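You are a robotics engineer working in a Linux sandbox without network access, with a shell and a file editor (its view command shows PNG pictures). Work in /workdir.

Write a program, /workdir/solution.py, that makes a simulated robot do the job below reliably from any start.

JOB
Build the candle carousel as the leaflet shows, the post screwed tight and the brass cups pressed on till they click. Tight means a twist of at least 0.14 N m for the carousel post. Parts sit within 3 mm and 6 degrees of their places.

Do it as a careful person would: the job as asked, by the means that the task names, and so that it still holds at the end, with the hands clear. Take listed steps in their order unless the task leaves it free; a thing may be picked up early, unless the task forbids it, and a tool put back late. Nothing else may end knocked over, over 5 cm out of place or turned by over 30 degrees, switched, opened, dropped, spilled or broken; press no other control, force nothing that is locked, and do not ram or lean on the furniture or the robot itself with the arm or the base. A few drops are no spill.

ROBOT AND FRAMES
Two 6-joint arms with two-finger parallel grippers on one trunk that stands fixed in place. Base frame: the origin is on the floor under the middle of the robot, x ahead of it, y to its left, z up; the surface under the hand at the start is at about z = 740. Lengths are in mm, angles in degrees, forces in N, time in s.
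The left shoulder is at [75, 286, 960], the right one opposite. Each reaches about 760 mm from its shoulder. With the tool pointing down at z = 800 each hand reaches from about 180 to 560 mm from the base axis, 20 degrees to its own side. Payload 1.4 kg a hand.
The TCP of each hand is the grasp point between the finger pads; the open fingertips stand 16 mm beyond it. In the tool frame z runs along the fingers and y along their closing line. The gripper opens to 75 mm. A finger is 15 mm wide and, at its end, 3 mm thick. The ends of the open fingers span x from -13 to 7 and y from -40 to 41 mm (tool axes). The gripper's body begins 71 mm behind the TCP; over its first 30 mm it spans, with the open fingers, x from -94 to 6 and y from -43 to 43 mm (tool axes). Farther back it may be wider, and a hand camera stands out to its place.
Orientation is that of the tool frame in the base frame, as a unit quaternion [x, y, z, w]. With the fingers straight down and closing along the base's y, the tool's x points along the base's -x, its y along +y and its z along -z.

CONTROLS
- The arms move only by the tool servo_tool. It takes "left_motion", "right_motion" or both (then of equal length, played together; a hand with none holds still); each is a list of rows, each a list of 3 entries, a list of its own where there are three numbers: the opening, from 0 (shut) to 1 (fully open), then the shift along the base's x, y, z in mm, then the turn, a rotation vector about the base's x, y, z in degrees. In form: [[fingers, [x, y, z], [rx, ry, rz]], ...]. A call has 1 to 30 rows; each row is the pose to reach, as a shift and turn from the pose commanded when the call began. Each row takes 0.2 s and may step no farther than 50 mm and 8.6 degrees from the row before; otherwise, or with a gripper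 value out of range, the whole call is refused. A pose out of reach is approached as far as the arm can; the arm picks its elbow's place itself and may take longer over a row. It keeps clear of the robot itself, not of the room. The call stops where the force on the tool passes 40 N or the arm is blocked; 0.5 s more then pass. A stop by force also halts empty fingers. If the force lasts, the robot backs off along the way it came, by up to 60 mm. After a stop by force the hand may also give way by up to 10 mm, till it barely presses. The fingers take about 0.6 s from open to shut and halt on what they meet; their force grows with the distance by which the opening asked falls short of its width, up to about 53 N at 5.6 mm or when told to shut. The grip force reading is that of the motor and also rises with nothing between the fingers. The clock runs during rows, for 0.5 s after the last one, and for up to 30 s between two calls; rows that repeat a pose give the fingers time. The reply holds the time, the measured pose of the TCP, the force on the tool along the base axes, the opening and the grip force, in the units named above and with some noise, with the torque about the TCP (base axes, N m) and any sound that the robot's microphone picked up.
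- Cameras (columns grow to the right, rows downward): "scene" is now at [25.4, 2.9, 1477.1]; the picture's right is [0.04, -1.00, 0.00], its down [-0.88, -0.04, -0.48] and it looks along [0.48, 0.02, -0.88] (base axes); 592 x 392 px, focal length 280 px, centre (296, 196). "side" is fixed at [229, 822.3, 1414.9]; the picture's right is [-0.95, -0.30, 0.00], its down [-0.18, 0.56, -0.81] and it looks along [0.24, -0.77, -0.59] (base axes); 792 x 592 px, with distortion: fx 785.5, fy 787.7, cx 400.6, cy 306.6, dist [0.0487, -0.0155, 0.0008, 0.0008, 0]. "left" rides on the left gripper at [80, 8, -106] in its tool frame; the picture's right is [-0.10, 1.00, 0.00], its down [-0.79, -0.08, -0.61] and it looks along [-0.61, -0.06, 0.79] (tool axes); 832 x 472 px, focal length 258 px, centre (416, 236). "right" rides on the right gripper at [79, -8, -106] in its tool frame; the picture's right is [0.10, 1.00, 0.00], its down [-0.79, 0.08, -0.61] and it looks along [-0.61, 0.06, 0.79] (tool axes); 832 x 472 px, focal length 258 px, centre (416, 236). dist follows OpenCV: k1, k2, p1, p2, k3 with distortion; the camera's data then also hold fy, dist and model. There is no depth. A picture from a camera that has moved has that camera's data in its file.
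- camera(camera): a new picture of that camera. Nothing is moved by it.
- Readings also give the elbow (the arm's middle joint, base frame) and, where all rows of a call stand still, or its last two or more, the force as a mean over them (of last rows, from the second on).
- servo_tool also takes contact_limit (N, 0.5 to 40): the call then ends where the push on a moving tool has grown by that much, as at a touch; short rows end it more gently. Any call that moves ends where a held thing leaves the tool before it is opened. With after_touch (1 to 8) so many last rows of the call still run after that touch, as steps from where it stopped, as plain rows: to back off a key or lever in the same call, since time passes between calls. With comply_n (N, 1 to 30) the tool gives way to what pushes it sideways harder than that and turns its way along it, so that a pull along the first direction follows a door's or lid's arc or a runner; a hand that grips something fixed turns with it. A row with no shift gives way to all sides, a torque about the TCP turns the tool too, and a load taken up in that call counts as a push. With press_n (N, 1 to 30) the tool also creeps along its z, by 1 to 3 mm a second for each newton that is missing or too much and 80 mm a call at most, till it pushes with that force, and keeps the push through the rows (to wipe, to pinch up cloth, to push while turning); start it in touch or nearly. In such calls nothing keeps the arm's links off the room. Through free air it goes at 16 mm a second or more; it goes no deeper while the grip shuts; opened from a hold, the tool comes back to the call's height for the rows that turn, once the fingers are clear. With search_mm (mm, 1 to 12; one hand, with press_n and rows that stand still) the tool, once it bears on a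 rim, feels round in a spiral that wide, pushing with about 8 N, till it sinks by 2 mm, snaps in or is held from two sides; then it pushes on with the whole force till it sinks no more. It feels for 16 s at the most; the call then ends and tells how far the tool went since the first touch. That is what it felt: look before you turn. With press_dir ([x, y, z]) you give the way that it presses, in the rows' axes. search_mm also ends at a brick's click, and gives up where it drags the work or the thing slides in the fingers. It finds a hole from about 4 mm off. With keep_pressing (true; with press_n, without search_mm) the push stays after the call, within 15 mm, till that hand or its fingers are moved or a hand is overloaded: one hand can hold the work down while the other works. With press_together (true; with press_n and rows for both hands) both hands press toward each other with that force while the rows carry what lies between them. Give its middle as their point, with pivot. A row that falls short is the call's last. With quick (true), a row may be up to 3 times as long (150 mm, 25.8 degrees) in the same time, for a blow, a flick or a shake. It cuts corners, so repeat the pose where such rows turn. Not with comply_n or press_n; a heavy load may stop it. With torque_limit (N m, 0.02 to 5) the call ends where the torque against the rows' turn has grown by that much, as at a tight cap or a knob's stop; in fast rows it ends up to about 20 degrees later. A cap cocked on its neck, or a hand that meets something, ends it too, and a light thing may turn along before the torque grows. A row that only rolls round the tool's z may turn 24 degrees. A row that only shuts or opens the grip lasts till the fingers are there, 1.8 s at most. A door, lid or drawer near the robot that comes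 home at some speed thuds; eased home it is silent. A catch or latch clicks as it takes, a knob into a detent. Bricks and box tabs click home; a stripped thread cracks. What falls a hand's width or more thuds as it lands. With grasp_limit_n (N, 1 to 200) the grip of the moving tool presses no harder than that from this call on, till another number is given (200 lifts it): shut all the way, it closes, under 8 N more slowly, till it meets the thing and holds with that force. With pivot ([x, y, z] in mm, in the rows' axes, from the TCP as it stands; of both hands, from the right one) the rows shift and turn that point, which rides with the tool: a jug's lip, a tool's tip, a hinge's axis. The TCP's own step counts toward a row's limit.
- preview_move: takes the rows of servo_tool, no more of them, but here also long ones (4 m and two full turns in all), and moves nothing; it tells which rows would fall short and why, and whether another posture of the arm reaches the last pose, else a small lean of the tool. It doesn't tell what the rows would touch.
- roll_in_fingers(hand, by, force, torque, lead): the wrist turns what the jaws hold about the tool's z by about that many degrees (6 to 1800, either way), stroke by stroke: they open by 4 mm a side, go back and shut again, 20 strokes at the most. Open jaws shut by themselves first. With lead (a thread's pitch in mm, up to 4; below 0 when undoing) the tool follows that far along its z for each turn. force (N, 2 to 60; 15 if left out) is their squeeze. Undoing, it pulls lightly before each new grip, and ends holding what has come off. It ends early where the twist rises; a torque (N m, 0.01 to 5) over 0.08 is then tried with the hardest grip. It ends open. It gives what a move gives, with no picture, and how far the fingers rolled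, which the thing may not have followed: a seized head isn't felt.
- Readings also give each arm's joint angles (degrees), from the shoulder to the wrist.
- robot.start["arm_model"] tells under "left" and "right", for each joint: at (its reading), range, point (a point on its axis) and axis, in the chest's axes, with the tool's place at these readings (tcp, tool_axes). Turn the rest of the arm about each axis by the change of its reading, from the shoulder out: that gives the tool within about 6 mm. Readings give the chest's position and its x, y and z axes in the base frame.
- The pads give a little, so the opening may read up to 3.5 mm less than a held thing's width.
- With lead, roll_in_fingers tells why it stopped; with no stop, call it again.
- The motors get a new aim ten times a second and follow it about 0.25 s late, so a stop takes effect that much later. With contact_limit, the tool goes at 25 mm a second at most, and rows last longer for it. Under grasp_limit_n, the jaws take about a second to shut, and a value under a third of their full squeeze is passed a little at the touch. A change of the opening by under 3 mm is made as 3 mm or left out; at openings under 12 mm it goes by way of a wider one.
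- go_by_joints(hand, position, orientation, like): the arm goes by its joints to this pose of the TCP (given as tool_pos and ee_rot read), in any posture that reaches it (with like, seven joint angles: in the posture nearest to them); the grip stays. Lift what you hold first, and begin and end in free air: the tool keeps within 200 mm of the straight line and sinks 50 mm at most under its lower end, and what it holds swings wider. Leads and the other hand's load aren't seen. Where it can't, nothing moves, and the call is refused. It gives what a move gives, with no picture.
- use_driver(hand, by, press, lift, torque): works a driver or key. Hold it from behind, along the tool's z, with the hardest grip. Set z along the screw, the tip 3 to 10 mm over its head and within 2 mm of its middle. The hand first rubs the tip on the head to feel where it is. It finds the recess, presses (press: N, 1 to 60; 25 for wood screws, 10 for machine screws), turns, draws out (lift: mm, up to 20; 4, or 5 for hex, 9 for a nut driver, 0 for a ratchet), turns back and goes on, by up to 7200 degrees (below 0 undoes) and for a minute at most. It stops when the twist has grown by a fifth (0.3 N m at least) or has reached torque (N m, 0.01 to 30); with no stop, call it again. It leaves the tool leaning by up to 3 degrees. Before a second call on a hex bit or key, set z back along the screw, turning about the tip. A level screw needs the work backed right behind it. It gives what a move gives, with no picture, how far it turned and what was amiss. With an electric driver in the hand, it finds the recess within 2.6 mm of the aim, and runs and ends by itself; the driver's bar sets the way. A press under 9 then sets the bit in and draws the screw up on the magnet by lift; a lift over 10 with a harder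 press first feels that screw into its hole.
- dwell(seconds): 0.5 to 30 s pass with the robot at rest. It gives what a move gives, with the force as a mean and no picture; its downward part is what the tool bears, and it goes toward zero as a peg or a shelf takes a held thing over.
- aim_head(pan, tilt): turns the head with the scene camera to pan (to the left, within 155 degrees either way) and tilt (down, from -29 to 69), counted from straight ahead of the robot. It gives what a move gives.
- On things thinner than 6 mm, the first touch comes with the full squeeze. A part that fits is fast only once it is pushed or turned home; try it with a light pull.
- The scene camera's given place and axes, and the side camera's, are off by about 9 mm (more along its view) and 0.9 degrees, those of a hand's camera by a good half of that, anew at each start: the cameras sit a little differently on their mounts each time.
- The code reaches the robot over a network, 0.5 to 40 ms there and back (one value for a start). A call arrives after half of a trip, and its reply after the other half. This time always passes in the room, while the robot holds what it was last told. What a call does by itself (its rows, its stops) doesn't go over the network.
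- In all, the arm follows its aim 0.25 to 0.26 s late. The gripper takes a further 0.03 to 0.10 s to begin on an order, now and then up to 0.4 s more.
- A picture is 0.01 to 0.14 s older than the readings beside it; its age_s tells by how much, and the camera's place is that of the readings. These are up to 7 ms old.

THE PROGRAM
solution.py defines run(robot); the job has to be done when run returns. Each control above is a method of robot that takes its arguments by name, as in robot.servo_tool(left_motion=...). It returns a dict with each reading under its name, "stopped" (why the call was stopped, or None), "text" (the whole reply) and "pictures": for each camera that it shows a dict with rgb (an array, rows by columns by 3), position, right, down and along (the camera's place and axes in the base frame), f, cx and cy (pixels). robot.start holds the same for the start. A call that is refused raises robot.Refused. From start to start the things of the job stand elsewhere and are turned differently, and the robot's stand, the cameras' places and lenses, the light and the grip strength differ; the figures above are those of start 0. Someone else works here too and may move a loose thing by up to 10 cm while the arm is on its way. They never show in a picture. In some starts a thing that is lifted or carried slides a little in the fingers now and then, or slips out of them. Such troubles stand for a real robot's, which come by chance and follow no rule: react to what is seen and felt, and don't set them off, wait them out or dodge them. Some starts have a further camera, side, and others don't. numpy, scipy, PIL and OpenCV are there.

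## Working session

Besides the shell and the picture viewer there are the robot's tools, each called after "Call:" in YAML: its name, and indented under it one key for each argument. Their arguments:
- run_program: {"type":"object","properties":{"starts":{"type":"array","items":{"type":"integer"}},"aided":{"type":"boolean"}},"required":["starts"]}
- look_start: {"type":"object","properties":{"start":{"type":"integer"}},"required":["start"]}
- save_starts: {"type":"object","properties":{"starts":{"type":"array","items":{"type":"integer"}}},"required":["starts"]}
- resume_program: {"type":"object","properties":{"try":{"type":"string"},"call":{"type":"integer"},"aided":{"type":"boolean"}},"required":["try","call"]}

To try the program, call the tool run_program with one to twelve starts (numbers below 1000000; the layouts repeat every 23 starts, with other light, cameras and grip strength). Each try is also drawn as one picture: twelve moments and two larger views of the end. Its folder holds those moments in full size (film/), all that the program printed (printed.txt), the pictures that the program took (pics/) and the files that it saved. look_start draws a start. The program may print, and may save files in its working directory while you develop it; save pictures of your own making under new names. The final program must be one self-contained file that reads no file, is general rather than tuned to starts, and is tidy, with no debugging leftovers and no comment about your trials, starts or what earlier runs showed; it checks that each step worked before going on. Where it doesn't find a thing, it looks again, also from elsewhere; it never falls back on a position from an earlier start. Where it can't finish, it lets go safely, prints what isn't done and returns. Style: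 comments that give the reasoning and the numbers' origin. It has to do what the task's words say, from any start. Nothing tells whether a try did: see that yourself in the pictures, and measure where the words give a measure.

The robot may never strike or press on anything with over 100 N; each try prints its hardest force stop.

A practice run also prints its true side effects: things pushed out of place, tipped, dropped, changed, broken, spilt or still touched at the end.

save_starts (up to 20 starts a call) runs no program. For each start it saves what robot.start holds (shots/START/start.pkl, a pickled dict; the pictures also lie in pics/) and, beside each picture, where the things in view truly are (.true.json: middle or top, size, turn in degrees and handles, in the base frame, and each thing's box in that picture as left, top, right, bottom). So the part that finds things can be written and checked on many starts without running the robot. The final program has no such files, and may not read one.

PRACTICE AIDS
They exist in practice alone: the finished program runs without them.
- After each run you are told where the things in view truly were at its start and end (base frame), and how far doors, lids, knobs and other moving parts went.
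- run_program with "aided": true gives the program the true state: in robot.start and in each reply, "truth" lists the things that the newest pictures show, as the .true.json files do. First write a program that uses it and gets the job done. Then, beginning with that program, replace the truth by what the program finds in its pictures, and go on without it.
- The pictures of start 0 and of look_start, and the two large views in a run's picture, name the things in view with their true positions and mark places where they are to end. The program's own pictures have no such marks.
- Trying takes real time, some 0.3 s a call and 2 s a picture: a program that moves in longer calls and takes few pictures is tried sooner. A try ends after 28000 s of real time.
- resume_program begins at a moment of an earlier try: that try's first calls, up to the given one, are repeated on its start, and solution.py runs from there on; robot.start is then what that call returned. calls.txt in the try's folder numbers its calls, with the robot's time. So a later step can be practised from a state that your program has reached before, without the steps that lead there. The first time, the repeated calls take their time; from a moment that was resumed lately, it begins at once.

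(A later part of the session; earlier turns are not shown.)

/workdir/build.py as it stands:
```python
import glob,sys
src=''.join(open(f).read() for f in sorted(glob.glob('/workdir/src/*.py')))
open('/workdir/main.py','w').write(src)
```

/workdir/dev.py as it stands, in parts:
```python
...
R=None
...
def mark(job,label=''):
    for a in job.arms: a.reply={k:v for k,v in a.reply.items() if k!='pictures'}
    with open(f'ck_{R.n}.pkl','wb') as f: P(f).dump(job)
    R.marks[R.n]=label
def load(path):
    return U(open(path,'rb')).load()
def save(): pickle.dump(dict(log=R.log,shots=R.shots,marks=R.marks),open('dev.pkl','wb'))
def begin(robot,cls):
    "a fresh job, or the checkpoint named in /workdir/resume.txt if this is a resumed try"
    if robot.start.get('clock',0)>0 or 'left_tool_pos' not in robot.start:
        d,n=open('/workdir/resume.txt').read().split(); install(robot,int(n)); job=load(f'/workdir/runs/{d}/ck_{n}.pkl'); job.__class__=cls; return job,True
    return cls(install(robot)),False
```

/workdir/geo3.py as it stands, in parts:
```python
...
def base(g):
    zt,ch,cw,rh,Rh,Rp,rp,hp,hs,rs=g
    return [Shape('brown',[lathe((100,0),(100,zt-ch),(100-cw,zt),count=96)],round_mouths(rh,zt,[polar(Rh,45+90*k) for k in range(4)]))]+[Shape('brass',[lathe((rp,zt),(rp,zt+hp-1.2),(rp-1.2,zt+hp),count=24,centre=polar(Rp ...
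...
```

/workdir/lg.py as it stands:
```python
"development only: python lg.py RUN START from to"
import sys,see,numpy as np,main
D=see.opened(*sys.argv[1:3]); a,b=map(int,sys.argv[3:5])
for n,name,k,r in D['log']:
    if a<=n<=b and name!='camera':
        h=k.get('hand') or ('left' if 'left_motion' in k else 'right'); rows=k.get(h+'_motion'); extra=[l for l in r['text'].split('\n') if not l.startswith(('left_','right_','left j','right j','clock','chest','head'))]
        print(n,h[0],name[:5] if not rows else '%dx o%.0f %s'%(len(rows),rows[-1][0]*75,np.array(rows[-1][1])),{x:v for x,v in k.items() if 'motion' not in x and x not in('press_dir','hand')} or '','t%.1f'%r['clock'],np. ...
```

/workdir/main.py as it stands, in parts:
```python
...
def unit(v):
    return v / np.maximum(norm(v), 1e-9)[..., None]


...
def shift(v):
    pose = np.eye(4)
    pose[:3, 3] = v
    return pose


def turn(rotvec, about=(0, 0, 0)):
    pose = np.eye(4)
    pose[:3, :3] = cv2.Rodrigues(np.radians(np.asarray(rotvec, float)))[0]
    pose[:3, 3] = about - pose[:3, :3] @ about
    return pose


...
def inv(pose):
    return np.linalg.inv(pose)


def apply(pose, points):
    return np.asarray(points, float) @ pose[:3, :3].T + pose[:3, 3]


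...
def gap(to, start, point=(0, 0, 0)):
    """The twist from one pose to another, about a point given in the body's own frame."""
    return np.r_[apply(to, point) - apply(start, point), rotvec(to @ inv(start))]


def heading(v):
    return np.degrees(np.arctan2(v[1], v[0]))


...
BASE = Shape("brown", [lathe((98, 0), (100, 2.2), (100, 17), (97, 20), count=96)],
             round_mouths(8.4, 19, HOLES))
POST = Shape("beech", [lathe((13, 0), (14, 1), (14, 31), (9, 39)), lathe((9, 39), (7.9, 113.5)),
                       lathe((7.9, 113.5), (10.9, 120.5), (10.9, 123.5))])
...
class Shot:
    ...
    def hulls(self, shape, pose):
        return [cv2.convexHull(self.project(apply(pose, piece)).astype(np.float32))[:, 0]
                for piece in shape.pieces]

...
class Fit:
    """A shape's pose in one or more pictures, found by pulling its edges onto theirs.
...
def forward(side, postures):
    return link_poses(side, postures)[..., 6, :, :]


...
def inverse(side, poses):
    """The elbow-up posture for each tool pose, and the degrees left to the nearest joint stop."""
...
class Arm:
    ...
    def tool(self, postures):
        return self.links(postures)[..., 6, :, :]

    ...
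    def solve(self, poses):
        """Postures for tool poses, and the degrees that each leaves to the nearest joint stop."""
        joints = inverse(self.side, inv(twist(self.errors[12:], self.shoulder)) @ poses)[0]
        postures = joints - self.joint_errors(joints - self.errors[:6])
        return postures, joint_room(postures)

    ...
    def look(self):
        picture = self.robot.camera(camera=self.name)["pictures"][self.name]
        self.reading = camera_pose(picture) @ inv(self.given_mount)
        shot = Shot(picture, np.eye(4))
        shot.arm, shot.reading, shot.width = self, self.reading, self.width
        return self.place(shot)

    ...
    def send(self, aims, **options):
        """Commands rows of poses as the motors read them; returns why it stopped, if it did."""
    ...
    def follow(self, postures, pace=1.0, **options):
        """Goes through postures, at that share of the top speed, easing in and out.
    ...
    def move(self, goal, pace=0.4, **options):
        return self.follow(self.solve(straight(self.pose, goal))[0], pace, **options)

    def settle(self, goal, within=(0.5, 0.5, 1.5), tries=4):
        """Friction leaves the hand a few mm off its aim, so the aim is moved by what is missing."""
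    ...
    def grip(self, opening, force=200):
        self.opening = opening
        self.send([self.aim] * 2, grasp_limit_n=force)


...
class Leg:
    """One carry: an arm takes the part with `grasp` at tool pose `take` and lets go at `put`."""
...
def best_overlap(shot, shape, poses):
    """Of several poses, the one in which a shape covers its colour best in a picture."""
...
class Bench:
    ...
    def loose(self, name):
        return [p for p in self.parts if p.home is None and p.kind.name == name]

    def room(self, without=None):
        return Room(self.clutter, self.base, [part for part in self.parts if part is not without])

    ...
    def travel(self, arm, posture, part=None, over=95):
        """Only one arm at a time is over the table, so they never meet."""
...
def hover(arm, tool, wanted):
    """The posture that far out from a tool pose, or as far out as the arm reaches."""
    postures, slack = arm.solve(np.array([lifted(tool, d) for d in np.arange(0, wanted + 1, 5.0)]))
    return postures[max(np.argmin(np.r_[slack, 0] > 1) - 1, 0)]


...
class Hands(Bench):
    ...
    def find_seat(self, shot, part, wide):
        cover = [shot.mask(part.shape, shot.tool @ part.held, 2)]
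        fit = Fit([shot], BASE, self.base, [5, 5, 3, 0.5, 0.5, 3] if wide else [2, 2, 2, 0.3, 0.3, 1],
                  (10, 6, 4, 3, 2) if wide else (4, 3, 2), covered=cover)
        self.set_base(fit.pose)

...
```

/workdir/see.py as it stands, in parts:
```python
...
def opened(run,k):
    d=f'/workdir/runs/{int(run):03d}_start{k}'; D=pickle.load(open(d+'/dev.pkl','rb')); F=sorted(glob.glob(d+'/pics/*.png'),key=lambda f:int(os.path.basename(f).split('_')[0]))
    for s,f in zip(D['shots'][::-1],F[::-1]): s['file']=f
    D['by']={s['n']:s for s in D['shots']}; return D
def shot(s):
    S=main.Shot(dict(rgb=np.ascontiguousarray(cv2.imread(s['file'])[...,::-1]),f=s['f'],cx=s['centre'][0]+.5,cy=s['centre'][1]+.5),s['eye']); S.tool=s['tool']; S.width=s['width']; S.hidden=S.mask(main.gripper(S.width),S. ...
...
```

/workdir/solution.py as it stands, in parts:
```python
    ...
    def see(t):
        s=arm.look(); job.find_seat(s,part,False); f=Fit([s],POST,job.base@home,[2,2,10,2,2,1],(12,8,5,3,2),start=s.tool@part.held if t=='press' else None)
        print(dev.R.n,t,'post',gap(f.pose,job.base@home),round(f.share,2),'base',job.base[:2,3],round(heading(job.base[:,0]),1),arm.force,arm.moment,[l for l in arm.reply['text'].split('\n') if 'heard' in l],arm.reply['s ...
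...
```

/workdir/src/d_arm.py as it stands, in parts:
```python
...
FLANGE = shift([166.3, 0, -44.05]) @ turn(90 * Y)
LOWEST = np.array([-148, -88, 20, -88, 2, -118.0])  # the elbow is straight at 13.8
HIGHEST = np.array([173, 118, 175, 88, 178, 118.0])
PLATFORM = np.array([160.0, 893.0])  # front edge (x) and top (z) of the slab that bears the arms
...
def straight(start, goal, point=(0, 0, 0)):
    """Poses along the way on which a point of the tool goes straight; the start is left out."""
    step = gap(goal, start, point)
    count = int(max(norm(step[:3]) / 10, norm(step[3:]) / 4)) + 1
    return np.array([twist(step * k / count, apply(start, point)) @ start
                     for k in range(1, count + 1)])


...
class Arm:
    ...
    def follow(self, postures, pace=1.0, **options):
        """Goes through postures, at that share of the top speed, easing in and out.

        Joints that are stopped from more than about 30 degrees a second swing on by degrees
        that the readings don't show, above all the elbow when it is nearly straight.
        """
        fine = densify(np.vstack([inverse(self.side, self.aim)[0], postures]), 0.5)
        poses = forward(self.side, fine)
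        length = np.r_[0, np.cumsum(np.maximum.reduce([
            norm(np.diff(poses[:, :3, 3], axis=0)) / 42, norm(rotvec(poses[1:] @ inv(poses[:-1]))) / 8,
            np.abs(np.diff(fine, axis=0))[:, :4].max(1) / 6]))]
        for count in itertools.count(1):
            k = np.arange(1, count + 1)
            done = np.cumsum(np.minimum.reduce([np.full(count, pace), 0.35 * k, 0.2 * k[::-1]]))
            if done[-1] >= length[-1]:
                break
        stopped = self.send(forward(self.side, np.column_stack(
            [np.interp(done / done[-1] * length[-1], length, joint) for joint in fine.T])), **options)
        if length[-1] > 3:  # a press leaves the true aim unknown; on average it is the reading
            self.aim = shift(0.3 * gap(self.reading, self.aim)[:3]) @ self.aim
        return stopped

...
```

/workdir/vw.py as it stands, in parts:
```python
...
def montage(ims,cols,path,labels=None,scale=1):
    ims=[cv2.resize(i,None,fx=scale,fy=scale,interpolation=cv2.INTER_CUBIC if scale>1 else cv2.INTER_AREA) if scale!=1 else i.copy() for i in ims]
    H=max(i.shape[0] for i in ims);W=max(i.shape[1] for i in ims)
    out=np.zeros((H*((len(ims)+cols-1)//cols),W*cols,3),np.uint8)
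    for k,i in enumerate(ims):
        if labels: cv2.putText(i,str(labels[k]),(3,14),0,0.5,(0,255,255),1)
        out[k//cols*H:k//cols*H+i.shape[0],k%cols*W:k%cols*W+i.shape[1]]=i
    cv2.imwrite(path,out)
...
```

Call:
resume_program:
  try: "007_start3"
  call: 50

```text
start 3: the program ran to its end; ended at 67 s after 2 calls; force stops 0; side effects: none; picture: runs/010_start3/film.png
truly, at the start (base frame, mm): carousel base middle [384.0, -41.0, 757.0], turned -90.0 degrees; red taper candle middle [467.0, -265.0, 785.0], turned -88.0 degrees; wax fir tree middle [224.0, -106.0, 768.0], turned -147.0 degrees; red taper candle middle [469.0, -310.0, 785.0], turned -88.0 degrees; wax fir tree middle [536.0, -315.0, 768.0], turned -125.0 degrees; red taper candle middle [471.0, -355.0, 785.0], turned -88.0 degrees; wax fir tree middle [328.0, -180.0, 768.0], turned 99.0 degrees; red taper candle middle [472.0, -400.0, 785.0], turned -88.0 degrees; wax fir tree middle [368.0, -295.0, 768.0], turned 103.0 degrees; rotor hub middle [298.0, 212.0, 755.0], turned -80.0 degrees; rotor vane middle [424.0, 291.0, 750.0], turned -41.0 degrees; rotor vane middle [203.0, -41.0, 750.0], turned 158.0 degrees; rotor vane middle [546.0, 97.0, 750.0], turned 80.0 degrees; rotor vane middle [384.0, 128.0, 764.0], turned -90.0 degrees; rotor vane middle [440.0, 128.0, 764.0], turned -90.0 degrees; rotor vane middle [562.0, 265.0, 750.0], turned -157.0 degrees
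truly, at the end (base frame, mm): carousel base middle [384.0, -41.0, 757.0], turned -90.0 degrees; red taper candle middle [467.0, -265.0, 785.0], turned -88.0 degrees; wax fir tree middle [224.0, -106.0, 768.0], turned -147.0 degrees; red taper candle middle [469.0, -310.0, 785.0], turned -88.0 degrees; wax fir tree middle [536.0, -315.0, 768.0], turned -125.0 degrees; red taper candle middle [471.0, -355.0, 785.0], turned -88.0 degrees; wax fir tree middle [328.0, -180.0, 768.0], turned 99.0 degrees; red taper candle middle [472.0, -400.0, 785.0], turned -88.0 degrees; wax fir tree middle [368.0, -295.0, 768.0], turned 103.0 degrees; rotor hub middle [298.0, 212.0, 755.0], turned -80.0 degrees; rotor vane middle [424.0, 291.0, 750.0], turned -41.0 degrees; rotor vane middle [203.0, -41.0, 750.0], turned 158.0 degrees; rotor vane middle [546.0, 97.0, 750.0], turned 80.0 degrees; rotor vane middle [384.0, 128.0, 764.0], turned -90.0 degrees; rotor vane middle [440.0, 128.0, 764.0], turned -90.0 degrees; rotor vane middle [562.0, 265.0, 750.0], turned -157.0 degrees
Traceback (most recent call last):
  File "solution.py", line 10, in run
    arm,part=leg.arm,leg.part; job.take(leg); target=job.bring(leg,home,depth); job.cur=leg; dev.mark(job); print('over',dev.R.n)
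                               ~~~~~~~~^^^^^
  File "/workdir/main.py", line 1373, in take
    self.sight(arm.look(), part, True)
    ~~~~~~~~~~^^^^^^^^^^^^^^^^^^^^^^^^
  File "/workdir/main.py", line 1365, in sight
    raise Trouble(f"a {part.kind.name} is not where it was")
main.Trouble: a post is not where it was
```

```bash
cd /workdir; export OMP_NUM_THREADS=1; python lg.py 10 3 0 999 500; python see.py 10 3; python - <<'E'
import see,cv2,vw,pickle,dev,rp
from main import *
j=dev.load('runs/007_start3/ck_50.pkl'); D=see.opened(10,3); ims=[]
print(np.array([r[1]+r[2] for r in D['log'][0][2]['right_motion']])[-8:], D['log'][0][3]['right_joint angles'])
for rec in D['shots'][-1:]:
    s=see.shot(rec); im=np.ascontiguousarray(s.raw[...,::-1])
    for sh,p in [(q.shape,q.pose) for q in j.parts]+[(BASE,j.base)]:
        if (apply(inv(s.eye)@p,sh.corners)[:,2]>20).all():
            for h in s.hulls(sh,p): cv2.polylines(im,[np.int32(h)],True,(0,255,0))
    ims.append(im[:250]); print(rec['file'])
vw.montage(ims,1,'v/a.png')
E
```

```text
51 r 20x o30 [201.9   2.2 -27.5]  t66.6 [ 563.4 -154.3  909.7] F [4.7 0.9 1.5] Mz 0.01 w 30.6 
52 r take POST 0.23/128 [-6.2 -2.1 -1.1  0.1  0.   1. ]
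[[166.21  -3.42   4.94  -8.13  27.87 -69.11]
 [175.07  -2.29  -0.02  -7.77  29.28 -75.25]
 [183.07  -1.1   -5.79  -7.19  30.55 -81.42]
 [190.21   0.07 -12.32  -6.39  31.69 -87.6 ]
 [195.3    0.97 -18.07  -5.57  32.49 -92.55]
 [198.74   1.6  -22.67  -4.85  33.04 -96.25]
 [200.86   1.99 -25.87  -4.32  33.38 -98.72]
 [201.87   2.17 -27.5   -4.04  33.54 -99.95]] [15.5, 62.5, 0.0, 25.0, 75.6, 87.1, -4.0]
/workdir/runs/010_start3/pics/063_right.png
```

View /workdir/v/a.png

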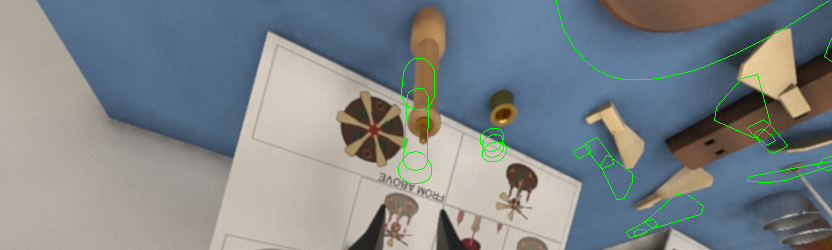

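```bash
cd /workdir; cp solution.py exp2.py; cat > solution.py <<'E'
import sys; sys.path.insert(0,'/workdir')
from main import *
import dev,traceback,time
def run(robot):
  job,resumed=dev.begin(robot,Hands)
  try:
    p=job.loose('post')[0]; leg=Leg(job.arms,p,[job.base@shift(20*Z)],job.room(p)); a=leg.arm; a.opening=30; post=p.pose
    def trace(n):
      S=[]
      for k in range(n): S.append((a.look(),a.posture)); time.sleep(.1)
      for s,q in S:
        P=np.array([shift([x,y,0])@post for x in range(-60,61,3) for y in range(-60,61,3)]); b=best_overlap(s,POST,P); f=Fit([s],POST,b,[9,9,9,5,5,6],(10,8,5,3,2,2)); print(q,gap(f.pose,post)[:3],round(f.share,2),s.reading[:3,3])
    q=hover(a,leg.take,75); job.travel(a,q); print('aim',q); trace(10)
    a.move(shift([-60,0,0])@a.pose); print('aim',inverse(-1,a.aim)[0]); trace(4)
  except Exception: traceback.print_exc(file=sys.stdout)
  finally: dev.save()
E
```

```text
(no output)
```

Call:
resume_program:
  try: "007_start3"
  call: 50

```text
start 3: the program ran to its end; ended at 73 s after 16 calls; force stops 0; side effects: none; picture: runs/011_start3/film.png
truly, at the start (base frame, mm): carousel base middle [384.0, -41.0, 757.0], turned -90.0 degrees; red taper candle middle [467.0, -265.0, 785.0], turned -88.0 degrees; wax fir tree middle [224.0, -106.0, 768.0], turned -147.0 degrees; red taper candle middle [469.0, -310.0, 785.0], turned -88.0 degrees; wax fir tree middle [536.0, -315.0, 768.0], turned -125.0 degrees; red taper candle middle [471.0, -355.0, 785.0], turned -88.0 degrees; wax fir tree middle [328.0, -180.0, 768.0], turned 99.0 degrees; red taper candle middle [472.0, -400.0, 785.0], turned -88.0 degrees; wax fir tree middle [368.0, -295.0, 768.0], turned 103.0 degrees; rotor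 hub middle [298.0, 212.0, 755.0], turned -80.0 degrees; rotor vane middle [424.0, 291.0, 750.0], turned -41.0 degrees; rotor vane middle [203.0, -41.0, 750.0], turned 158.0 degrees; rotor vane middle [546.0, 97.0, 750.0], turned 80.0 degrees; rotor vane middle [384.0, 128.0, 764.0], turned -90.0 degrees; rotor vane middle [440.0, 128.0, 764.0], turned -90.0 degrees; rotor vane middle [562.0, 265.0, 750.0], turned -157.0 degrees
truly, at the end (base frame, mm): carousel base middle [384.0, -41.0, 757.0], turned -90.0 degrees; red taper candle middle [467.0, -265.0, 785.0], turned -88.0 degrees; wax fir tree middle [224.0, -106.0, 768.0], turned -147.0 degrees; red taper candle middle [469.0, -310.0, 785.0], turned -88.0 degrees; wax fir tree middle [536.0, -315.0, 768.0], turned -125.0 degrees; red taper candle middle [471.0, -355.0, 785.0], turned -88.0 degrees; wax fir tree middle [328.0, -180.0, 768.0], turned 99.0 degrees; red taper candle middle [472.0, -400.0, 785.0], turned -88.0 degrees; wax fir tree middle [368.0, -295.0, 768.0], turned 103.0 degrees; rotor hub middle [298.0, 212.0, 755.0], turned -80.0 degrees; rotor vane middle [424.0, 291.0, 750.0], turned -41.0 degrees; rotor vane middle [203.0, -41.0, 750.0], turned 158.0 degrees; rotor vane middle [546.0, 97.0, 750.0], turned 80.0 degrees; rotor vane middle [384.0, 128.0, 764.0], turned -90.0 degrees; rotor vane middle [440.0, 128.0, 764.0], turned -90.0 degrees; rotor vane middle [562.0, 265.0, 750.0], turned -157.0 degrees
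aim [15.7 64.4 21.8 77.4 87.2 -4. ]
[15.7 62.9 25.5 75.3 87.2 -4.2] [-25.5  -5.3 -21.9] 0.95 [ 562.6 -153.9  904.1]
[15.7 62.9 25.2 75.3 87.2 -4.2] [-23.5  -4.6 -20.5] 0.89 [ 563.5 -153.5  905.3]
[15.6 62.9 25.6 75.1 87.2 -4.2] [-21.4  -4.4 -19.3] 0.95 [ 563.3 -154.   904.1]
[15.7 63.1 25.5 75.3 87.2 -4.2] [-14.3  -2.1 -14.7] 0.92 [ 562.5 -154.   902.6]
[15.7 63.  25.6 75.3 87.2 -4.2] [ -9.1  -0.7 -10.7] 0.91 [ 562.6 -154.   902.9]
[15.6 63.1 25.4 75.4 87.2 -4.2] [-4.   0.7 -7.2] 0.92 [ 562.7 -154.   903. ]
[15.6 63.1 25.4 75.4 87.2 -4.2] [ 0.8  2.2 -3.4] 0.93 [ 562.7 -154.   903. ]
[15.7 63.  25.6 75.3 87.2 -4.2] [ 7.6  4.8 -1.3] 0.8 [ 562.4 -154.   902.7]
[15.6 63.1 25.8 75.4 87.2 -4.2] [6.1 3.6 0.2] 0.95 [ 561.4 -154.3  900.9]
[15.6 63.1 25.8 75.4 87.2 -4.2] [6.2 3.7 0.2] 0.94 [ 561.4 -154.3  900.9]
aim [17.6 39.9 68.3 56.  87.8 -2.3]
[17.5 40.3 68.3 56.  87.5 -2.5] [ 0.2  2.  -0.7] 0.98 [ 500.3 -155.5  896.9]
[17.5 40.3 68.3 56.  87.5 -2.5] [ 0.4  2.  -0.9] 0.99 [ 500.3 -155.5  896.9]
[17.5 40.3 68.3 56.  87.5 -2.5] [ 0.3  2.  -1.1] 0.98 [ 500.3 -155.5  896.8]
[17.5 40.3 68.3 56.  87.5 -2.5] [ 0.2  1.9 -0.7] 0.99 [ 500.3 -155.5  896.8]
```

```bash
cd /workdir; cat > solution.py <<'E'
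import sys; sys.path.insert(0,'/workdir')
from main import *
import dev,traceback,time
def run(robot):
  job,resumed=dev.begin(robot,Hands)
  try:
    p=job.loose('post')[0]; leg=Leg(job.arms,p,[job.base@shift(20*Z)],job.room(p)); a=leg.arm; a.opening=30; post=p.pose
    def trace(n,t):
      S=[]
      for k in range(n): S.append((a.look(),a.posture)); time.sleep(.4)
      o=[]
      for s,q in S:
        P=np.array([shift([x,y,0])@post for x in range(-60,61,3) for y in range(-60,61,3)]); b=best_overlap(s,POST,P); f=Fit([s],POST,b,[9,9,9,5,5,6],(10,8,5,3,2,2)); o+=[q[2].round(1),gap(f.pose,post)[:3]]
      print(t,*o)
    q=hover(a,leg.take,75); T=a.tool(q); u=unit(np.array([1,.3,0])); D=np.arange(0,100,.5); Q=a.solve(np.array([shift(-d*u)@T for d in D]))[0]; at=lambda e:Q[np.abs(Q[:,2]-e).argmin()]
    job.travel(a,at(70)); trace(2,70)
    for e in (50,40,34,30,27):
        a.follow([at(e)]); trace(3,e); a.follow([at(70)]); trace(1,'  back')
  except Exception: traceback.print_exc(file=sys.stdout)
  finally: dev.save()
E
```

```text
(no output)
```

Call:
resume_program:
  try: "007_start3"
  call: 50

```text
start 3: the program ran to its end; ended at 100 s after 33 calls; force stops 0; side effects: none; picture: runs/012_start3/film.png
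truly, at the start (base frame, mm): carousel base middle [384.0, -41.0, 757.0], turned -90.0 degrees; red taper candle middle [467.0, -265.0, 785.0], turned -88.0 degrees; wax fir tree middle [224.0, -106.0, 768.0], turned -147.0 degrees; red taper candle middle [469.0, -310.0, 785.0], turned -88.0 degrees; wax fir tree middle [536.0, -315.0, 768.0], turned -125.0 degrees; red taper candle middle [471.0, -355.0, 785.0], turned -88.0 degrees; wax fir tree middle [328.0, -180.0, 768.0], turned 99.0 degrees; red taper candle middle [472.0, -400.0, 785.0], turned -88.0 degrees; wax fir tree middle [368.0, -295.0, 768.0], turned 103.0 degrees; rotor hub middle [298.0, 212.0, 755.0], turned -80.0 degrees; rotor vane middle [424.0, 291.0, 750.0], turned -41.0 degrees; rotor vane middle [203.0, -41.0, 750.0], turned 158.0 degrees; rotor vane middle [546.0, 97.0, 750.0], turned 80.0 degrees; rotor vane middle [384.0, 128.0, 764.0], turned -90.0 degrees; rotor vane middle [440.0, 128.0, 764.0], turned -90.0 degrees; rotor vane middle [562.0, 265.0, 750.0], turned -157.0 degrees
truly, at the end (base frame, mm): carousel base middle [384.0, -41.0, 757.0], turned -90.0 degrees; red taper candle middle [467.0, -265.0, 785.0], turned -88.0 degrees; wax fir tree middle [224.0, -106.0, 768.0], turned -147.0 degrees; red taper candle middle [469.0, -310.0, 785.0], turned -88.0 degrees; wax fir tree middle [536.0, -315.0, 768.0], turned -125.0 degrees; red taper candle middle [471.0, -355.0, 785.0], turned -88.0 degrees; wax fir tree middle [328.0, -180.0, 768.0], turned 99.0 degrees; red taper candle middle [472.0, -400.0, 785.0], turned -88.0 degrees; wax fir tree middle [368.0, -295.0, 768.0], turned 103.0 degrees; rotor hub middle [298.0, 212.0, 755.0], turned -80.0 degrees; rotor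 vane middle [424.0, 291.0, 750.0], turned -41.0 degrees; rotor vane middle [203.0, -41.0, 750.0], turned 158.0 degrees; rotor vane middle [546.0, 97.0, 750.0], turned 80.0 degrees; rotor vane middle [384.0, 128.0, 764.0], turned -90.0 degrees; rotor vane middle [440.0, 128.0, 764.0], turned -90.0 degrees; rotor vane middle [562.0, 265.0, 750.0], turned -157.0 degrees
70 70.9 [ 1.4  2.2 -3.2] 70.8 [ 1.4  2.2 -2.9]
50 51.2 [ 1.   2.3 -2.2] 51.2 [ 1.1  2.1 -2. ] 51.2 [ 1.1  2.1 -1.9]
  back 70.3 [ 1.6  2.5 -3. ]
40 40.9 [ 2.2  0.9 -1.4] 40.8 [ 1.9  2.2 -1.4] 40.8 [ 1.9  2.1 -1.4]
  back 69.9 [ 1.1  2.1 -2.5]
34 32.8 [ 1.9  2.5 -1.6] 33.7 [ 2.3  2.5 -1.1] 33.7 [ 2.4  2.5 -1.2]
  back 70.4 [ 1.6  2.3 -2.7]
30 31.0 [-2.3  0.9 -4.9] 31.1 [ 3.   2.7 -0.5] 31.2 [ 3.   2.7 -0.5]
  back 71.1 [ 1.5  1.4 -2.6]
27 27.8 [-15.8  -2.8 -15.4] 27.9 [ 0.5  2.  -2.8] 28.4 [ 4.4  2.9 -0.1]
  back 72.2 [8.3 4.1 2.6]
```

```bash
cd /workdir; python - <<'E'
s=open('src/d_arm.py').read()
s=s.replace('''LOWEST = np.array([-148, -88, 20, -88, 2, -118.0])  # the elbow is straight at 13.8
''','''# The elbow is straight at 13.8. Under about 31 the hand drifts by centimetres that the readings
# don't show, so it is kept above that.
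LOWEST = np.array([-148, -88, 32, -88, 2, -118.0])
''').replace('''        """Goes through postures, at that share of the top speed, easing in and out.

        Joints that are stopped from more than about 30 degrees a second swing on by degrees
        that the readings don't show, above all the elbow when it is nearly straight.
        """''','''        """Goes through postures at that share of the top speed, easing in and out so that the
        soft joints don't swing on."""''')
open('src/d_arm.py','w').write(s)
E
python build.py; cp exp2.py solution.py
```

```text
(no output)
```

Call:
resume_program:
  try: "007_start3"
  call: 50

```text
start 3: the program ran to its end; ended at 216 s after 74 calls; force stops 1, the hardest at 40 N; side effects: cr post is still touched; picture: runs/013_start3/film.png
truly, at the start (base frame, mm): carousel base middle [384.0, -41.0, 757.0], turned -90.0 degrees; red taper candle middle [467.0, -265.0, 785.0], turned -88.0 degrees; wax fir tree middle [224.0, -106.0, 768.0], turned -147.0 degrees; red taper candle middle [469.0, -310.0, 785.0], turned -88.0 degrees; wax fir tree middle [536.0, -315.0, 768.0], turned -125.0 degrees; red taper candle middle [471.0, -355.0, 785.0], turned -88.0 degrees; wax fir tree middle [328.0, -180.0, 768.0], turned 99.0 degrees; red taper candle middle [472.0, -400.0, 785.0], turned -88.0 degrees; wax fir tree middle [368.0, -295.0, 768.0], turned 103.0 degrees; rotor hub middle [298.0, 212.0, 755.0], turned -80.0 degrees; rotor vane middle [424.0, 291.0, 750.0], turned -41.0 degrees; rotor vane middle [203.0, -41.0, 750.0], turned 158.0 degrees; rotor vane middle [546.0, 97.0, 750.0], turned 80.0 degrees; rotor vane middle [384.0, 128.0, 764.0], turned -90.0 degrees; rotor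 vane middle [440.0, 128.0, 764.0], turned -90.0 degrees; rotor vane middle [562.0, 265.0, 750.0], turned -157.0 degrees
truly, at the end (base frame, mm): carousel base middle [376.0, -34.0, 757.0], turned -67.0 degrees; red taper candle middle [467.0, -265.0, 785.0], turned -88.0 degrees; wax fir tree middle [224.0, -106.0, 768.0], turned -147.0 degrees; red taper candle middle [469.0, -310.0, 785.0], turned -88.0 degrees; wax fir tree middle [536.0, -315.0, 768.0], turned -125.0 degrees; red taper candle middle [471.0, -355.0, 785.0], turned -88.0 degrees; wax fir tree middle [328.0, -180.0, 768.0], turned 99.0 degrees; red taper candle middle [472.0, -400.0, 785.0], turned -88.0 degrees; wax fir tree middle [368.0, -295.0, 768.0], turned 103.0 degrees; rotor hub middle [298.0, 212.0, 755.0], turned -80.0 degrees; rotor vane middle [424.0, 291.0, 750.0], turned -41.0 degrees; rotor vane middle [203.0, -41.0, 750.0], turned 158.0 degrees; rotor vane middle [546.0, 97.0, 750.0], turned 80.0 degrees; rotor vane middle [383.0, 129.0, 765.0], turned -91.0 degrees; rotor vane middle [440.0, 128.0, 764.0], turned -90.0 degrees; rotor vane middle [562.0, 265.0, 750.0], turned -157.0 degrees
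over 68
70 press post [-0.7 -0.4  5.8  0.2 -0.6  0. ] 0.92 base [383. -41.] 0.7 [-0.9 -1.4  4. ] [ 0. -0. -0.] [] None
range -105.0 110.0
72 turned post [ 1.5 -2.7 -0.5 -3.3 -2.2 -0.1] 0.82 base [384.7 -42.6] -0.0 [-0.2  0.3  6.8] [-0.1  0.   0. ] [] None
80 turned post [-0.5  1.   5.1  0.1 -0.3 -0.1] 1.0 base [382.8 -40.5] 0.2 [ 1.3 -1.3  6.8] [-0.2  0.4  0. ] [] None
88 turned post [-0.7  1.   4.5 -0.7 -0.5 -0.1] 0.98 base [378.7 -35.8] 2.4 [ 3.4 -1.   8.7] [-0.4  0.4  0. ] [] None
96 turned post [-0.3  0.8  3.3  0.4 -0.   0. ] 0.93 base [378.3 -34.1] 6.1 [-3.3 -1.4  8.2] [ 0.1 -0.1  0. ] [] None
104 turned post [-2.3  0.3  1.4 -1.7  3.3  0. ] 0.08 base [378.7 -33.4] 6.6 [-2.9  3.   8.3] [-0.7 -0.6  0. ] [] None
111 turned post [-0.3  2.7  9.1  1.5 -1.6  0. ] 0.15 base [378.9 -33.5] 6.6 [1.2 2.4 7.8] [-0.7  0.3  0.1] [] None
119 turned post [-0.3  0.4  2.4 -0.2 -0.5  0. ] 1.0 base [375.  -35.6] 7.1 [-0.1 -0.5  8.8] [-0.9  0.2  0.1] [] None
```

```bash
cd /workdir; export OMP_NUM_THREADS=1; python lg.py 13 3 68 124 100 | cut -c1-190 | sed 's/stops so far.*N//; s/grasp_limit_n/g/' | head -48; python see.py 13 3 70 72 88 104 111 119 h=150 z=1.3
```

```text
68 r 1x o0 [0.5 0.9 1.5]  t83.5 [382.4 -49.1 872.6] F [-0.8 -1.1  0.4] Mz 0.03 w 18.4 
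69 r 8x o0 [0. 0. 0.] {'press_n': 6} t85.6 [381.6 -49.7 861.5] F [-0.9 -1.4  4. ] Mz -0.02 w 18.4 
71 r 19x o0 [4.5 5.8 3.3] {'press_n': 6} t90.2 [388.  -45.8 863.6] F [-0.2  0.3  6.8] Mz 0.0 w 18.4 
73 r 3x o0 [0. 0. 0.] {'press_n': 1} t91.4 [387.4 -44.9 863.7] F [-1.1 -1.3  5.1] Mz 0.05 w 18.4 
74 r 2x o28 [0. 0. 0.] {'g': 200} t92.3 [387.  -43.8 850.6] F [ 0.  -0.2  0.3] Mz 0.05 w 28.2 
75 r 30x o28 [ 0.4 -6.9  1.2]  t98.8 [387.9 -49.1 851.6] F [-1.9 -0.8  0.3] Mz -0.04 w 28.2 
76 r 1x o28 [0.1 0.1 0.1]  t99.5 [387.7 -48.2 850.9] F [3.4 2.1 0.1] Mz -0.02 w 28.2 
77 r 2x o0 [0. 0. 0.] {'g': 25} t100.9 [385.2 -51.1 850.5] F [ 0.4 -0.3  1. ] Mz 0.0 w 16.7 
78 r 30x o0 [ -4.8   6.  -12. ] {'press_n': 6} t107.5 [387.2 -46.8 847.1] F [-4.7 -3.8  7.8] Mz 0.05 w 16.7 
79 r 7x o0 [-1.3  3.   3.3] {'press_n': 6} t109.4 [387.3 -47.1 848.8] F [ 1.3 -1.3  6.8] Mz 0.02 w 16.5 
81 r 3x o0 [0. 0. 0.] {'press_n': 1} t110.5 [387.3 -47.1 848.9] F [ 1.1 -2.3  5.7] Mz 0.01 w 16.5 
82 r 2x o28 [0. 0. 0.] {'g': 200} t111.7 [384.6 -41.9 842.5] F [-0.7 -2.   1. ] Mz 0.02 w 27.5 
83 r 30x o28 [ 0.3 -4.6  1.6]  t118.2 [381.5 -45.1 840.4] F [-3.  -2.1  0.3] Mz -0.02 w 27.5 
84 r 1x o28 [0.1 0.1 0.1]  t118.9 [383.  -45.3 840.6] F [-1.4 -0.5  0.1] Mz -0.02 w 27.5 
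85 r 2x o0 [0. 0. 0.] {'g': 25} t120.4 [380.7 -47.2 840.6] F [-1.7 -1.1  1.4] Mz 0.01 w 16.0 
86 r 30x o0 [-3.3  5.2 -8.4] {'press_n': 6} t127.0 [391.6 -49.1 838.2] F [ 2.7 -1.8  8.1] Mz 0.04 w 16.0 
87 r 7x o0 [-5.8  5.4  2.5] {'press_n': 6} t128.9 [385.3 -47.9 839.2] F [ 3.4 -1.   8.7] Mz 0.03 w 16.2 
89 r 3x o0 [0. 0. 0.] {'press_n': 1} t130.1 [384.3 -47.1 839.3] F [ 1.2 -3.2  4.6] Mz 0.07 w 16.0 
90 r 2x o28 [0. 0. 0.] {'g': 200} t131.2 [378. -35. 835.] F [ 0.5 -0.1  3.9] Mz -0.01 w 28.1 
91 r 30x o28 [ 3.2 -4.5  1.5]  t137.8 [384.  -46.2 837.7] F [ 0.9 -1.7  4.1] Mz 0.0 w 27.9 
92 r 1x o28 [0.1 0.1 0.1]  t138.5 [383.6 -45.9 837.9] F [ 3.6 -0.8  4.6] Mz -0.03 w 27.9 
93 r 2x o0 [0. 0. 0.] {'g': 25} t139.8 [379.4 -43.8 838.1] F [1.2 0.5 4.9] Mz 0.04 w 16.7 
94 r 30x o0 [-3.1  5.5 -2.6] {'press_n': 6} t146.4 [377.3 -35.2 836.5] F [-1.7 -2.7  4.5] Mz -0.04 w 16.3 
95 r 6x o0 [ 8.4 -8.5  2.2] {'press_n': 6} t148.2 [381.1 -37.2 836.6] F [-3.3 -1.4  8.2] Mz 0.02 w 16.3 
97 r 3x o0 [0. 0. 0.] {'press_n': 1} t149.3 [381.1 -37.3 836.8] F [-2.7 -1.6  4.9] Mz 0.02 w 16.3 
98 r 2x o28 [0. 0. 0.] {'g': 200} t150.4 [383.1 -36.6 836.1] F [0.  0.6 6.2] Mz 0.01 w 28.4 
99 r 30x o28 [  6.4 -14.3   2. ]  t157.0 [390.1 -51.2 829.9] F [-2.3 -1.2  1. ] Mz -0.04 w 28.2 
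100 r 1x o28 [0.1 0.1 0.1]  t157.7 [390.6 -51.6 830.2] F [-0.9 -0.8  0.2] Mz -0.05 w 28.2 
101 r 2x o0 [0. 0. 0.] {'g': 25} t159.0 [390.6 -53.4 831.6] F [0.7 0.9 4.6] Mz -0.01 w 16.0 
102 r 30x o0 [-5.2  7.3 -5.6] {'press_n': 6} t165.7 [395.8 -34.4 830.4] F [0.4 1.  4.7] Mz -0.01 w 16.0 
103 r 6x o0 [-10.1  -9.2   1.6] {'press_n': 6} t167.4 [384.5 -42.9 832.6] F [-2.9  3.   8.3] Mz 0.04 w 15.8 
105 r 3x o0 [0. 0. 0.] {'press_n': 1} t168.5 [382.4 -44.2 833. ] F [-2.   2.8  5.8] Mz 0.04 w 15.8 
106 r 2x o28 [0. 0. 0.] {'g': 200} t169.7 [381.8 -43.7 832.3] F [-1.   1.8  5.5] Mz 0.02 w 27.7 
107 r 30x o28 [ 5.1 -7.2 -0.9]  t176.2 [393.7 -60.9 830.8] F [-1.1 -2.7  6.2] Mz 0.01 w 27.9 
108 r 2x o0 [0. 0. 0.] {'g': 25} t177.6 [388.8 -62.9 835.1] F [-1.7 -1.2  9. ] Mz 0.02 w 19.0 
109 r 30x o0 [-6.  10.   4.2] {'press_n': 6} t184.2 [383.6 -41.3 829.5] F [-2.7  1.2  6.4] Mz 0.1 w 16.2 
110 r 6x o0 [ 2.1 -2.4  7.8] {'press_n': 6} t185.9 [388.8 -46.4 835. ] F [1.2 2.4 7.8] Mz 0.1 w 16.2 
112 r 3x o0 [0. 0. 0.] {'press_n': 1} t187.1 [388.8 -46.5 835.5] F [0.4 1.4 3. ] Mz 0.11 w 16.2 
113 r 2x o28 [0. 0. 0.] {'g': 200} t187.9 [389.5 -44.8 835.3] F [-0.3  0.   0.2] Mz -0.03 w 28.1  | stopped in row 1 (right hand): the force o
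114 r 30x o28 [-2.  -6.8  2.1]  t194.4 [386.2 -52.5 837.4] F [-2.4 -0.9  0.5] Mz 0.01 w 28.1 
115 r 1x o28 [0.1 0.1 0.1]  t195.2 [386.7 -52.4 837.7] F [1.  1.  0.5] Mz -0.03 w 28.1 
116 r 2x o0 [0. 0. 0.] {'g': 25} t196.7 [386.7 -52.  837.8] F [-0.7  0.   1.5] Mz 0.01 w 16.2 
117 r 30x o0 [-4.   7.5 -0.9] {'press_n': 6} t203.3 [395.1 -51.1 834.8] F [ 0.4 -2.9  7.7] Mz 0.02 w 16.2 
118 r 6x o0 [-9.4  7.4  3.1] {'press_n': 6} t205.0 [381.  -46.5 836.1] F [-0.1 -0.5  8.8] Mz 0.06 w 16.3 
120 r 3x o0 [0. 0. 0.] {'press_n': 1} t206.2 [380.3 -46.3 836.4] F [0.8 0.2 5.7] Mz 0.06 w 16.3 
121 r 2x o28 [0. 0. 0.] {'g': 200} t207.3 [377.6 -37.3 834.3] F [-0.4 -0.4  4.3] Mz 0.06 w 28.2 
122 r 30x o28 [ 7.2 -5.3  1.6]  t213.8 [379.1 -48.1 834.8] F [-2.7 -3.3  4.6] Mz -0.02 w 28.1 
123 r 1x o28 [0.1 0.1 0.1]  t214.5 [379.1 -47.9 834.8] F [-3.7 -3.2  2.6] Mz -0.03 w 28.1 
```

View /workdir/v/a.png

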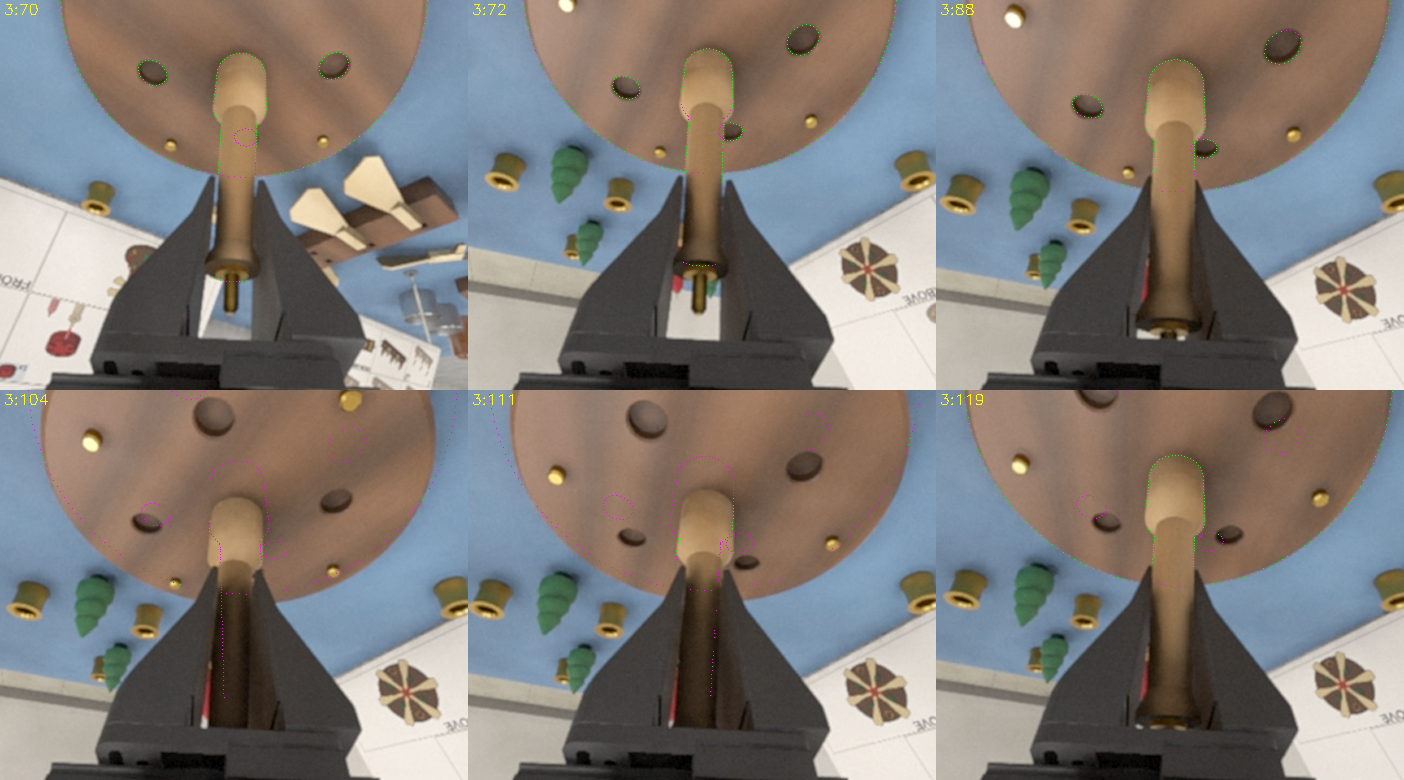

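```bash
cd /workdir; echo "013_start3 70" > resume.txt; cat > solution.py <<'E'
import sys; sys.path.insert(0,'/workdir')
from main import *
import dev,traceback
def run(robot):
  job,resumed=dev.begin(robot,Hands)
  try:
    leg=job.cur; arm,part=leg.arm,leg.part; home=shift(20*Z); high=5.8
    def see(t):
        s=arm.look(); job.find_seat(s,part,True); f=Fit([s],POST,shift(high*Z)@job.base@home,[1,1,4,.7,.7,1],(6,4,3,2)); g=gap(f.pose,job.base@home)
        print(dev.R.n,t,'post',g[:5],round(f.share,2),'base',job.base[:3,3],round(heading(job.base[:,0]),1),arm.force,arm.width); return g[2]
    arm.send([arm.aim]*6,press_n=1,press_dir=[0,0,-1]); arm.send([shift(5*Z)@arm.aim]); arm.aim=arm.reading; arm.grip(45)
    A=np.arange(-180,181,4.)
    def arc(dz=0): return arm.solve(np.array([shift([*job.base[:2,3],job.base[2,3]+20+high+dz])@turn(a*Z)@leg.grasp.pose for a in A]))
    for k in range(10):
        Q,sl=arc(); ok=np.flatnonzero(sl>4); lo,hi=ok[0],ok[-1]; at=np.abs(Q-arm.posture).sum(1).argmin()
        arm.follow(Q[at:hi+1]); high=see('back'); arm.settle(arm.tool(arc()[0][hi]),(1,1,2)); arm.grip(0,30); dev.mark(job); Q=arc(-8)[0]; M=[]
        if high>3: arm.follow(Q[lo:hi+1][::-1],1); M.append(arm.moment[2])
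        else:
          for i in range(hi,lo+3,-4):
            st=arm.follow(Q[i-4:i+1][::-1],.4); M.append(arm.moment[2]); 
            if st or 'heard' in arm.reply['text'] or arm.moment[2]>.2: print(st,arm.reply['text'][-150:]); break
        print('  Mz',np.int32(np.array(M)*100),arm.force)
        if M[-1]>.2: see('tight'); dev.mark(job); break
        arm.send([shift(8*Z)@arm.aim]); arm.grip(45)
  except Exception: traceback.print_exc(file=sys.stdout)
  finally: dev.save()
E
```

```text
(no output)
```

Call:
resume_program:
  try: "013_start3"
  call: 70

```text
start 3: the program ran to its end; ended at 291 s after 116 calls; force stops 0; side effects: cr post is still touched; picture: runs/014_start3/film.png
truly, at the start (base frame, mm): carousel base middle [384.0, -41.0, 757.0], turned -90.0 degrees; red taper candle middle [467.0, -265.0, 785.0], turned -88.0 degrees; wax fir tree middle [224.0, -106.0, 768.0], turned -147.0 degrees; red taper candle middle [469.0, -310.0, 785.0], turned -88.0 degrees; wax fir tree middle [536.0, -315.0, 768.0], turned -125.0 degrees; red taper candle middle [471.0, -355.0, 785.0], turned -88.0 degrees; wax fir tree middle [328.0, -180.0, 768.0], turned 99.0 degrees; red taper candle middle [472.0, -400.0, 785.0], turned -88.0 degrees; wax fir tree middle [368.0, -295.0, 768.0], turned 103.0 degrees; rotor hub middle [298.0, 212.0, 755.0], turned -80.0 degrees; rotor vane middle [424.0, 291.0, 750.0], turned -41.0 degrees; rotor vane middle [203.0, -41.0, 750.0], turned 158.0 degrees; rotor vane middle [546.0, 97.0, 750.0], turned 80.0 degrees; rotor vane middle [384.0, 128.0, 764.0], turned -90.0 degrees; rotor vane middle [440.0, 128.0, 764.0], turned -90.0 degrees; rotor vane middle [562.0, 265.0, 750.0],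 turned -157.0 degrees
truly, at the end (base frame, mm): carousel base middle [382.0, -40.0, 757.0], turned -93.0 degrees; red taper candle middle [467.0, -265.0, 785.0], turned -88.0 degrees; wax fir tree middle [224.0, -106.0, 768.0], turned -147.0 degrees; red taper candle middle [469.0, -310.0, 785.0], turned -88.0 degrees; wax fir tree middle [536.0, -315.0, 768.0], turned -125.0 degrees; red taper candle middle [471.0, -355.0, 785.0], turned -88.0 degrees; wax fir tree middle [328.0, -180.0, 768.0], turned 99.0 degrees; red taper candle middle [472.0, -400.0, 785.0], turned -88.0 degrees; wax fir tree middle [368.0, -295.0, 768.0], turned 103.0 degrees; rotor hub middle [298.0, 212.0, 755.0], turned -80.0 degrees; rotor vane middle [424.0, 291.0, 750.0], turned -41.0 degrees; rotor vane middle [203.0, -41.0, 750.0], turned 158.0 degrees; rotor vane middle [546.0, 97.0, 750.0], turned 80.0 degrees; rotor vane middle [384.0, 128.0, 764.0], turned -90.0 degrees; rotor vane middle [440.0, 128.0, 764.0], turned -90.0 degrees; rotor vane middle [562.0, 265.0, 750.0], turned -157.0 degrees
75 back post [ 0.2 -0.3  4.3 -0.4 -0.6] 0.95 base [381.6 -43.9 739.8] 0.1 [ 0.4 -0.7  0. ] 45.2
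  Mz [4] [-1.1 -1.9  2.1]
87 back post [ 0.2 -0.3  3.7 -0.3 -0.6] 0.92 base [382.1 -42.8 740.2] 0.4 [4.3 2.3 0.6] 45.2
  Mz [9] [-1.5 -0.9  1.3]
97 back post [ 0.1 -0.2  2.9 -0.3 -0.6] 0.94 base [382.4 -43.9 740.2] 0.1 [ 4.2  1.9 -0.3] 45.4
  Mz [ 7  6  4  2  1  2  5  3 11  2  5  5 -1] [1.3 0.6 1.7]
115 back post [ 0.  -0.3  2.1 -0.3 -0.6] 0.94 base [381.8 -42.9 739.6] -0.2 [-1.6 -0.1  0.3] 45.1
  Mz [ 6 12  6  5  4  4  3  5  3  0  7  9  9] [ 0.6 -0.5  1.9]
135 back post [-0.1 -0.3  1.4 -0.3 -0.5] 0.95 base [382.4 -42.7 739.9] -0.2 [0.9 1.3 0.4] 45.2
  Mz [ 5  4 10  5  7  4  7  6  6 -9  3  5  5] [-1.1 -1.4  1.6]
154 back post [ 0.  -0.2  0.8 -0.3 -0.5] 0.95 base [381.2 -42.5 739.7] -0.4 [-5.  -2.4 -1. ] 45.4
  Mz [7 8 5 6 8 8 5 6 4 8 4 4 4] [-1.4 -1.   0.4]
172 back post [-0.2 -0.1 -0.  -0.3 -0.6] 0.92 base [379.2 -43.  739.6] -1.0 [-0.1 -0.7  0. ] 45.1
None s z of: [30.0, -210.0]
chest position: [0.0, -0.1, 960.0]
chest axes: [[1.0, 0.0, 0.0], [0.0, 1.0, 0.0], [0.0, 0.0, 1.0]]
head pan, tilt: [-2.3, 63.5]
  Mz [ 8  3  3  8  3  7  4  3  3  5 16 31] [-0.9 -2.3  1. ]
186 tight post [-0.3  0.2  0.3 -0.1 -0.4] 0.91 base [382.2 -42.2 739.1] -3.7 [-0.9 -2.3  1. ] 18.2
```

```bash
cd /workdir; echo "014_start3 186" > resume.txt; cat > solution.py <<'E'
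import sys; sys.path.insert(0,'/workdir')
from main import *
import dev,traceback
def run(robot):
  job,resumed=dev.begin(robot,Hands)
  try:
    leg=job.cur; arm,part=leg.arm,leg.part; home=shift(20*Z); high=0
    def see(t):
        s=arm.look(); job.find_seat(s,part,True); print(dev.R.n,t,'base',job.base[:3,3],round(heading(job.base[:,0]),1),arm.force,arm.width)
    A=np.arange(-180,181,4.)
    def arc(dz=0): return arm.solve(np.array([shift([*job.base[:2,3],job.base[2,3]+20+high+dz])@turn(a*Z)@leg.grasp.pose for a in A]))
    arm.send([shift(8*Z)@arm.aim]); arm.grip(45)
    Q,sl=arc(); at=np.abs(Q-arm.posture).sum(1).argmin(); arm.follow(Q[at:55]); see('back'); Q,sl=arc(); arm.settle(arm.tool(Q[54]),(1,1,2)); arm.grip(0,200)
    arm.send([arm.aim]*8,press_n=15,press_dir=[0,0,-1]); arm.aim=arm.tool(Q[54]); arm.aim=forward(arm.side,Q[54])
    for i in range(54,30,-2):
        st=arm.send(forward(arm.side,Q[[i-1,i-2]])); print(A[i-2],round(heading((inv(forward(arm.side,Q[54]))@arm.reading)[:,0])),arm.moment,arm.force,st,[l for l in arm.reply['text'].split('\n') if 'heard' in l])
        if i%6==0: see('')
  except Exception: traceback.print_exc(file=sys.stdout)
  finally: dev.save()
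E
```

```text
(no output)
```

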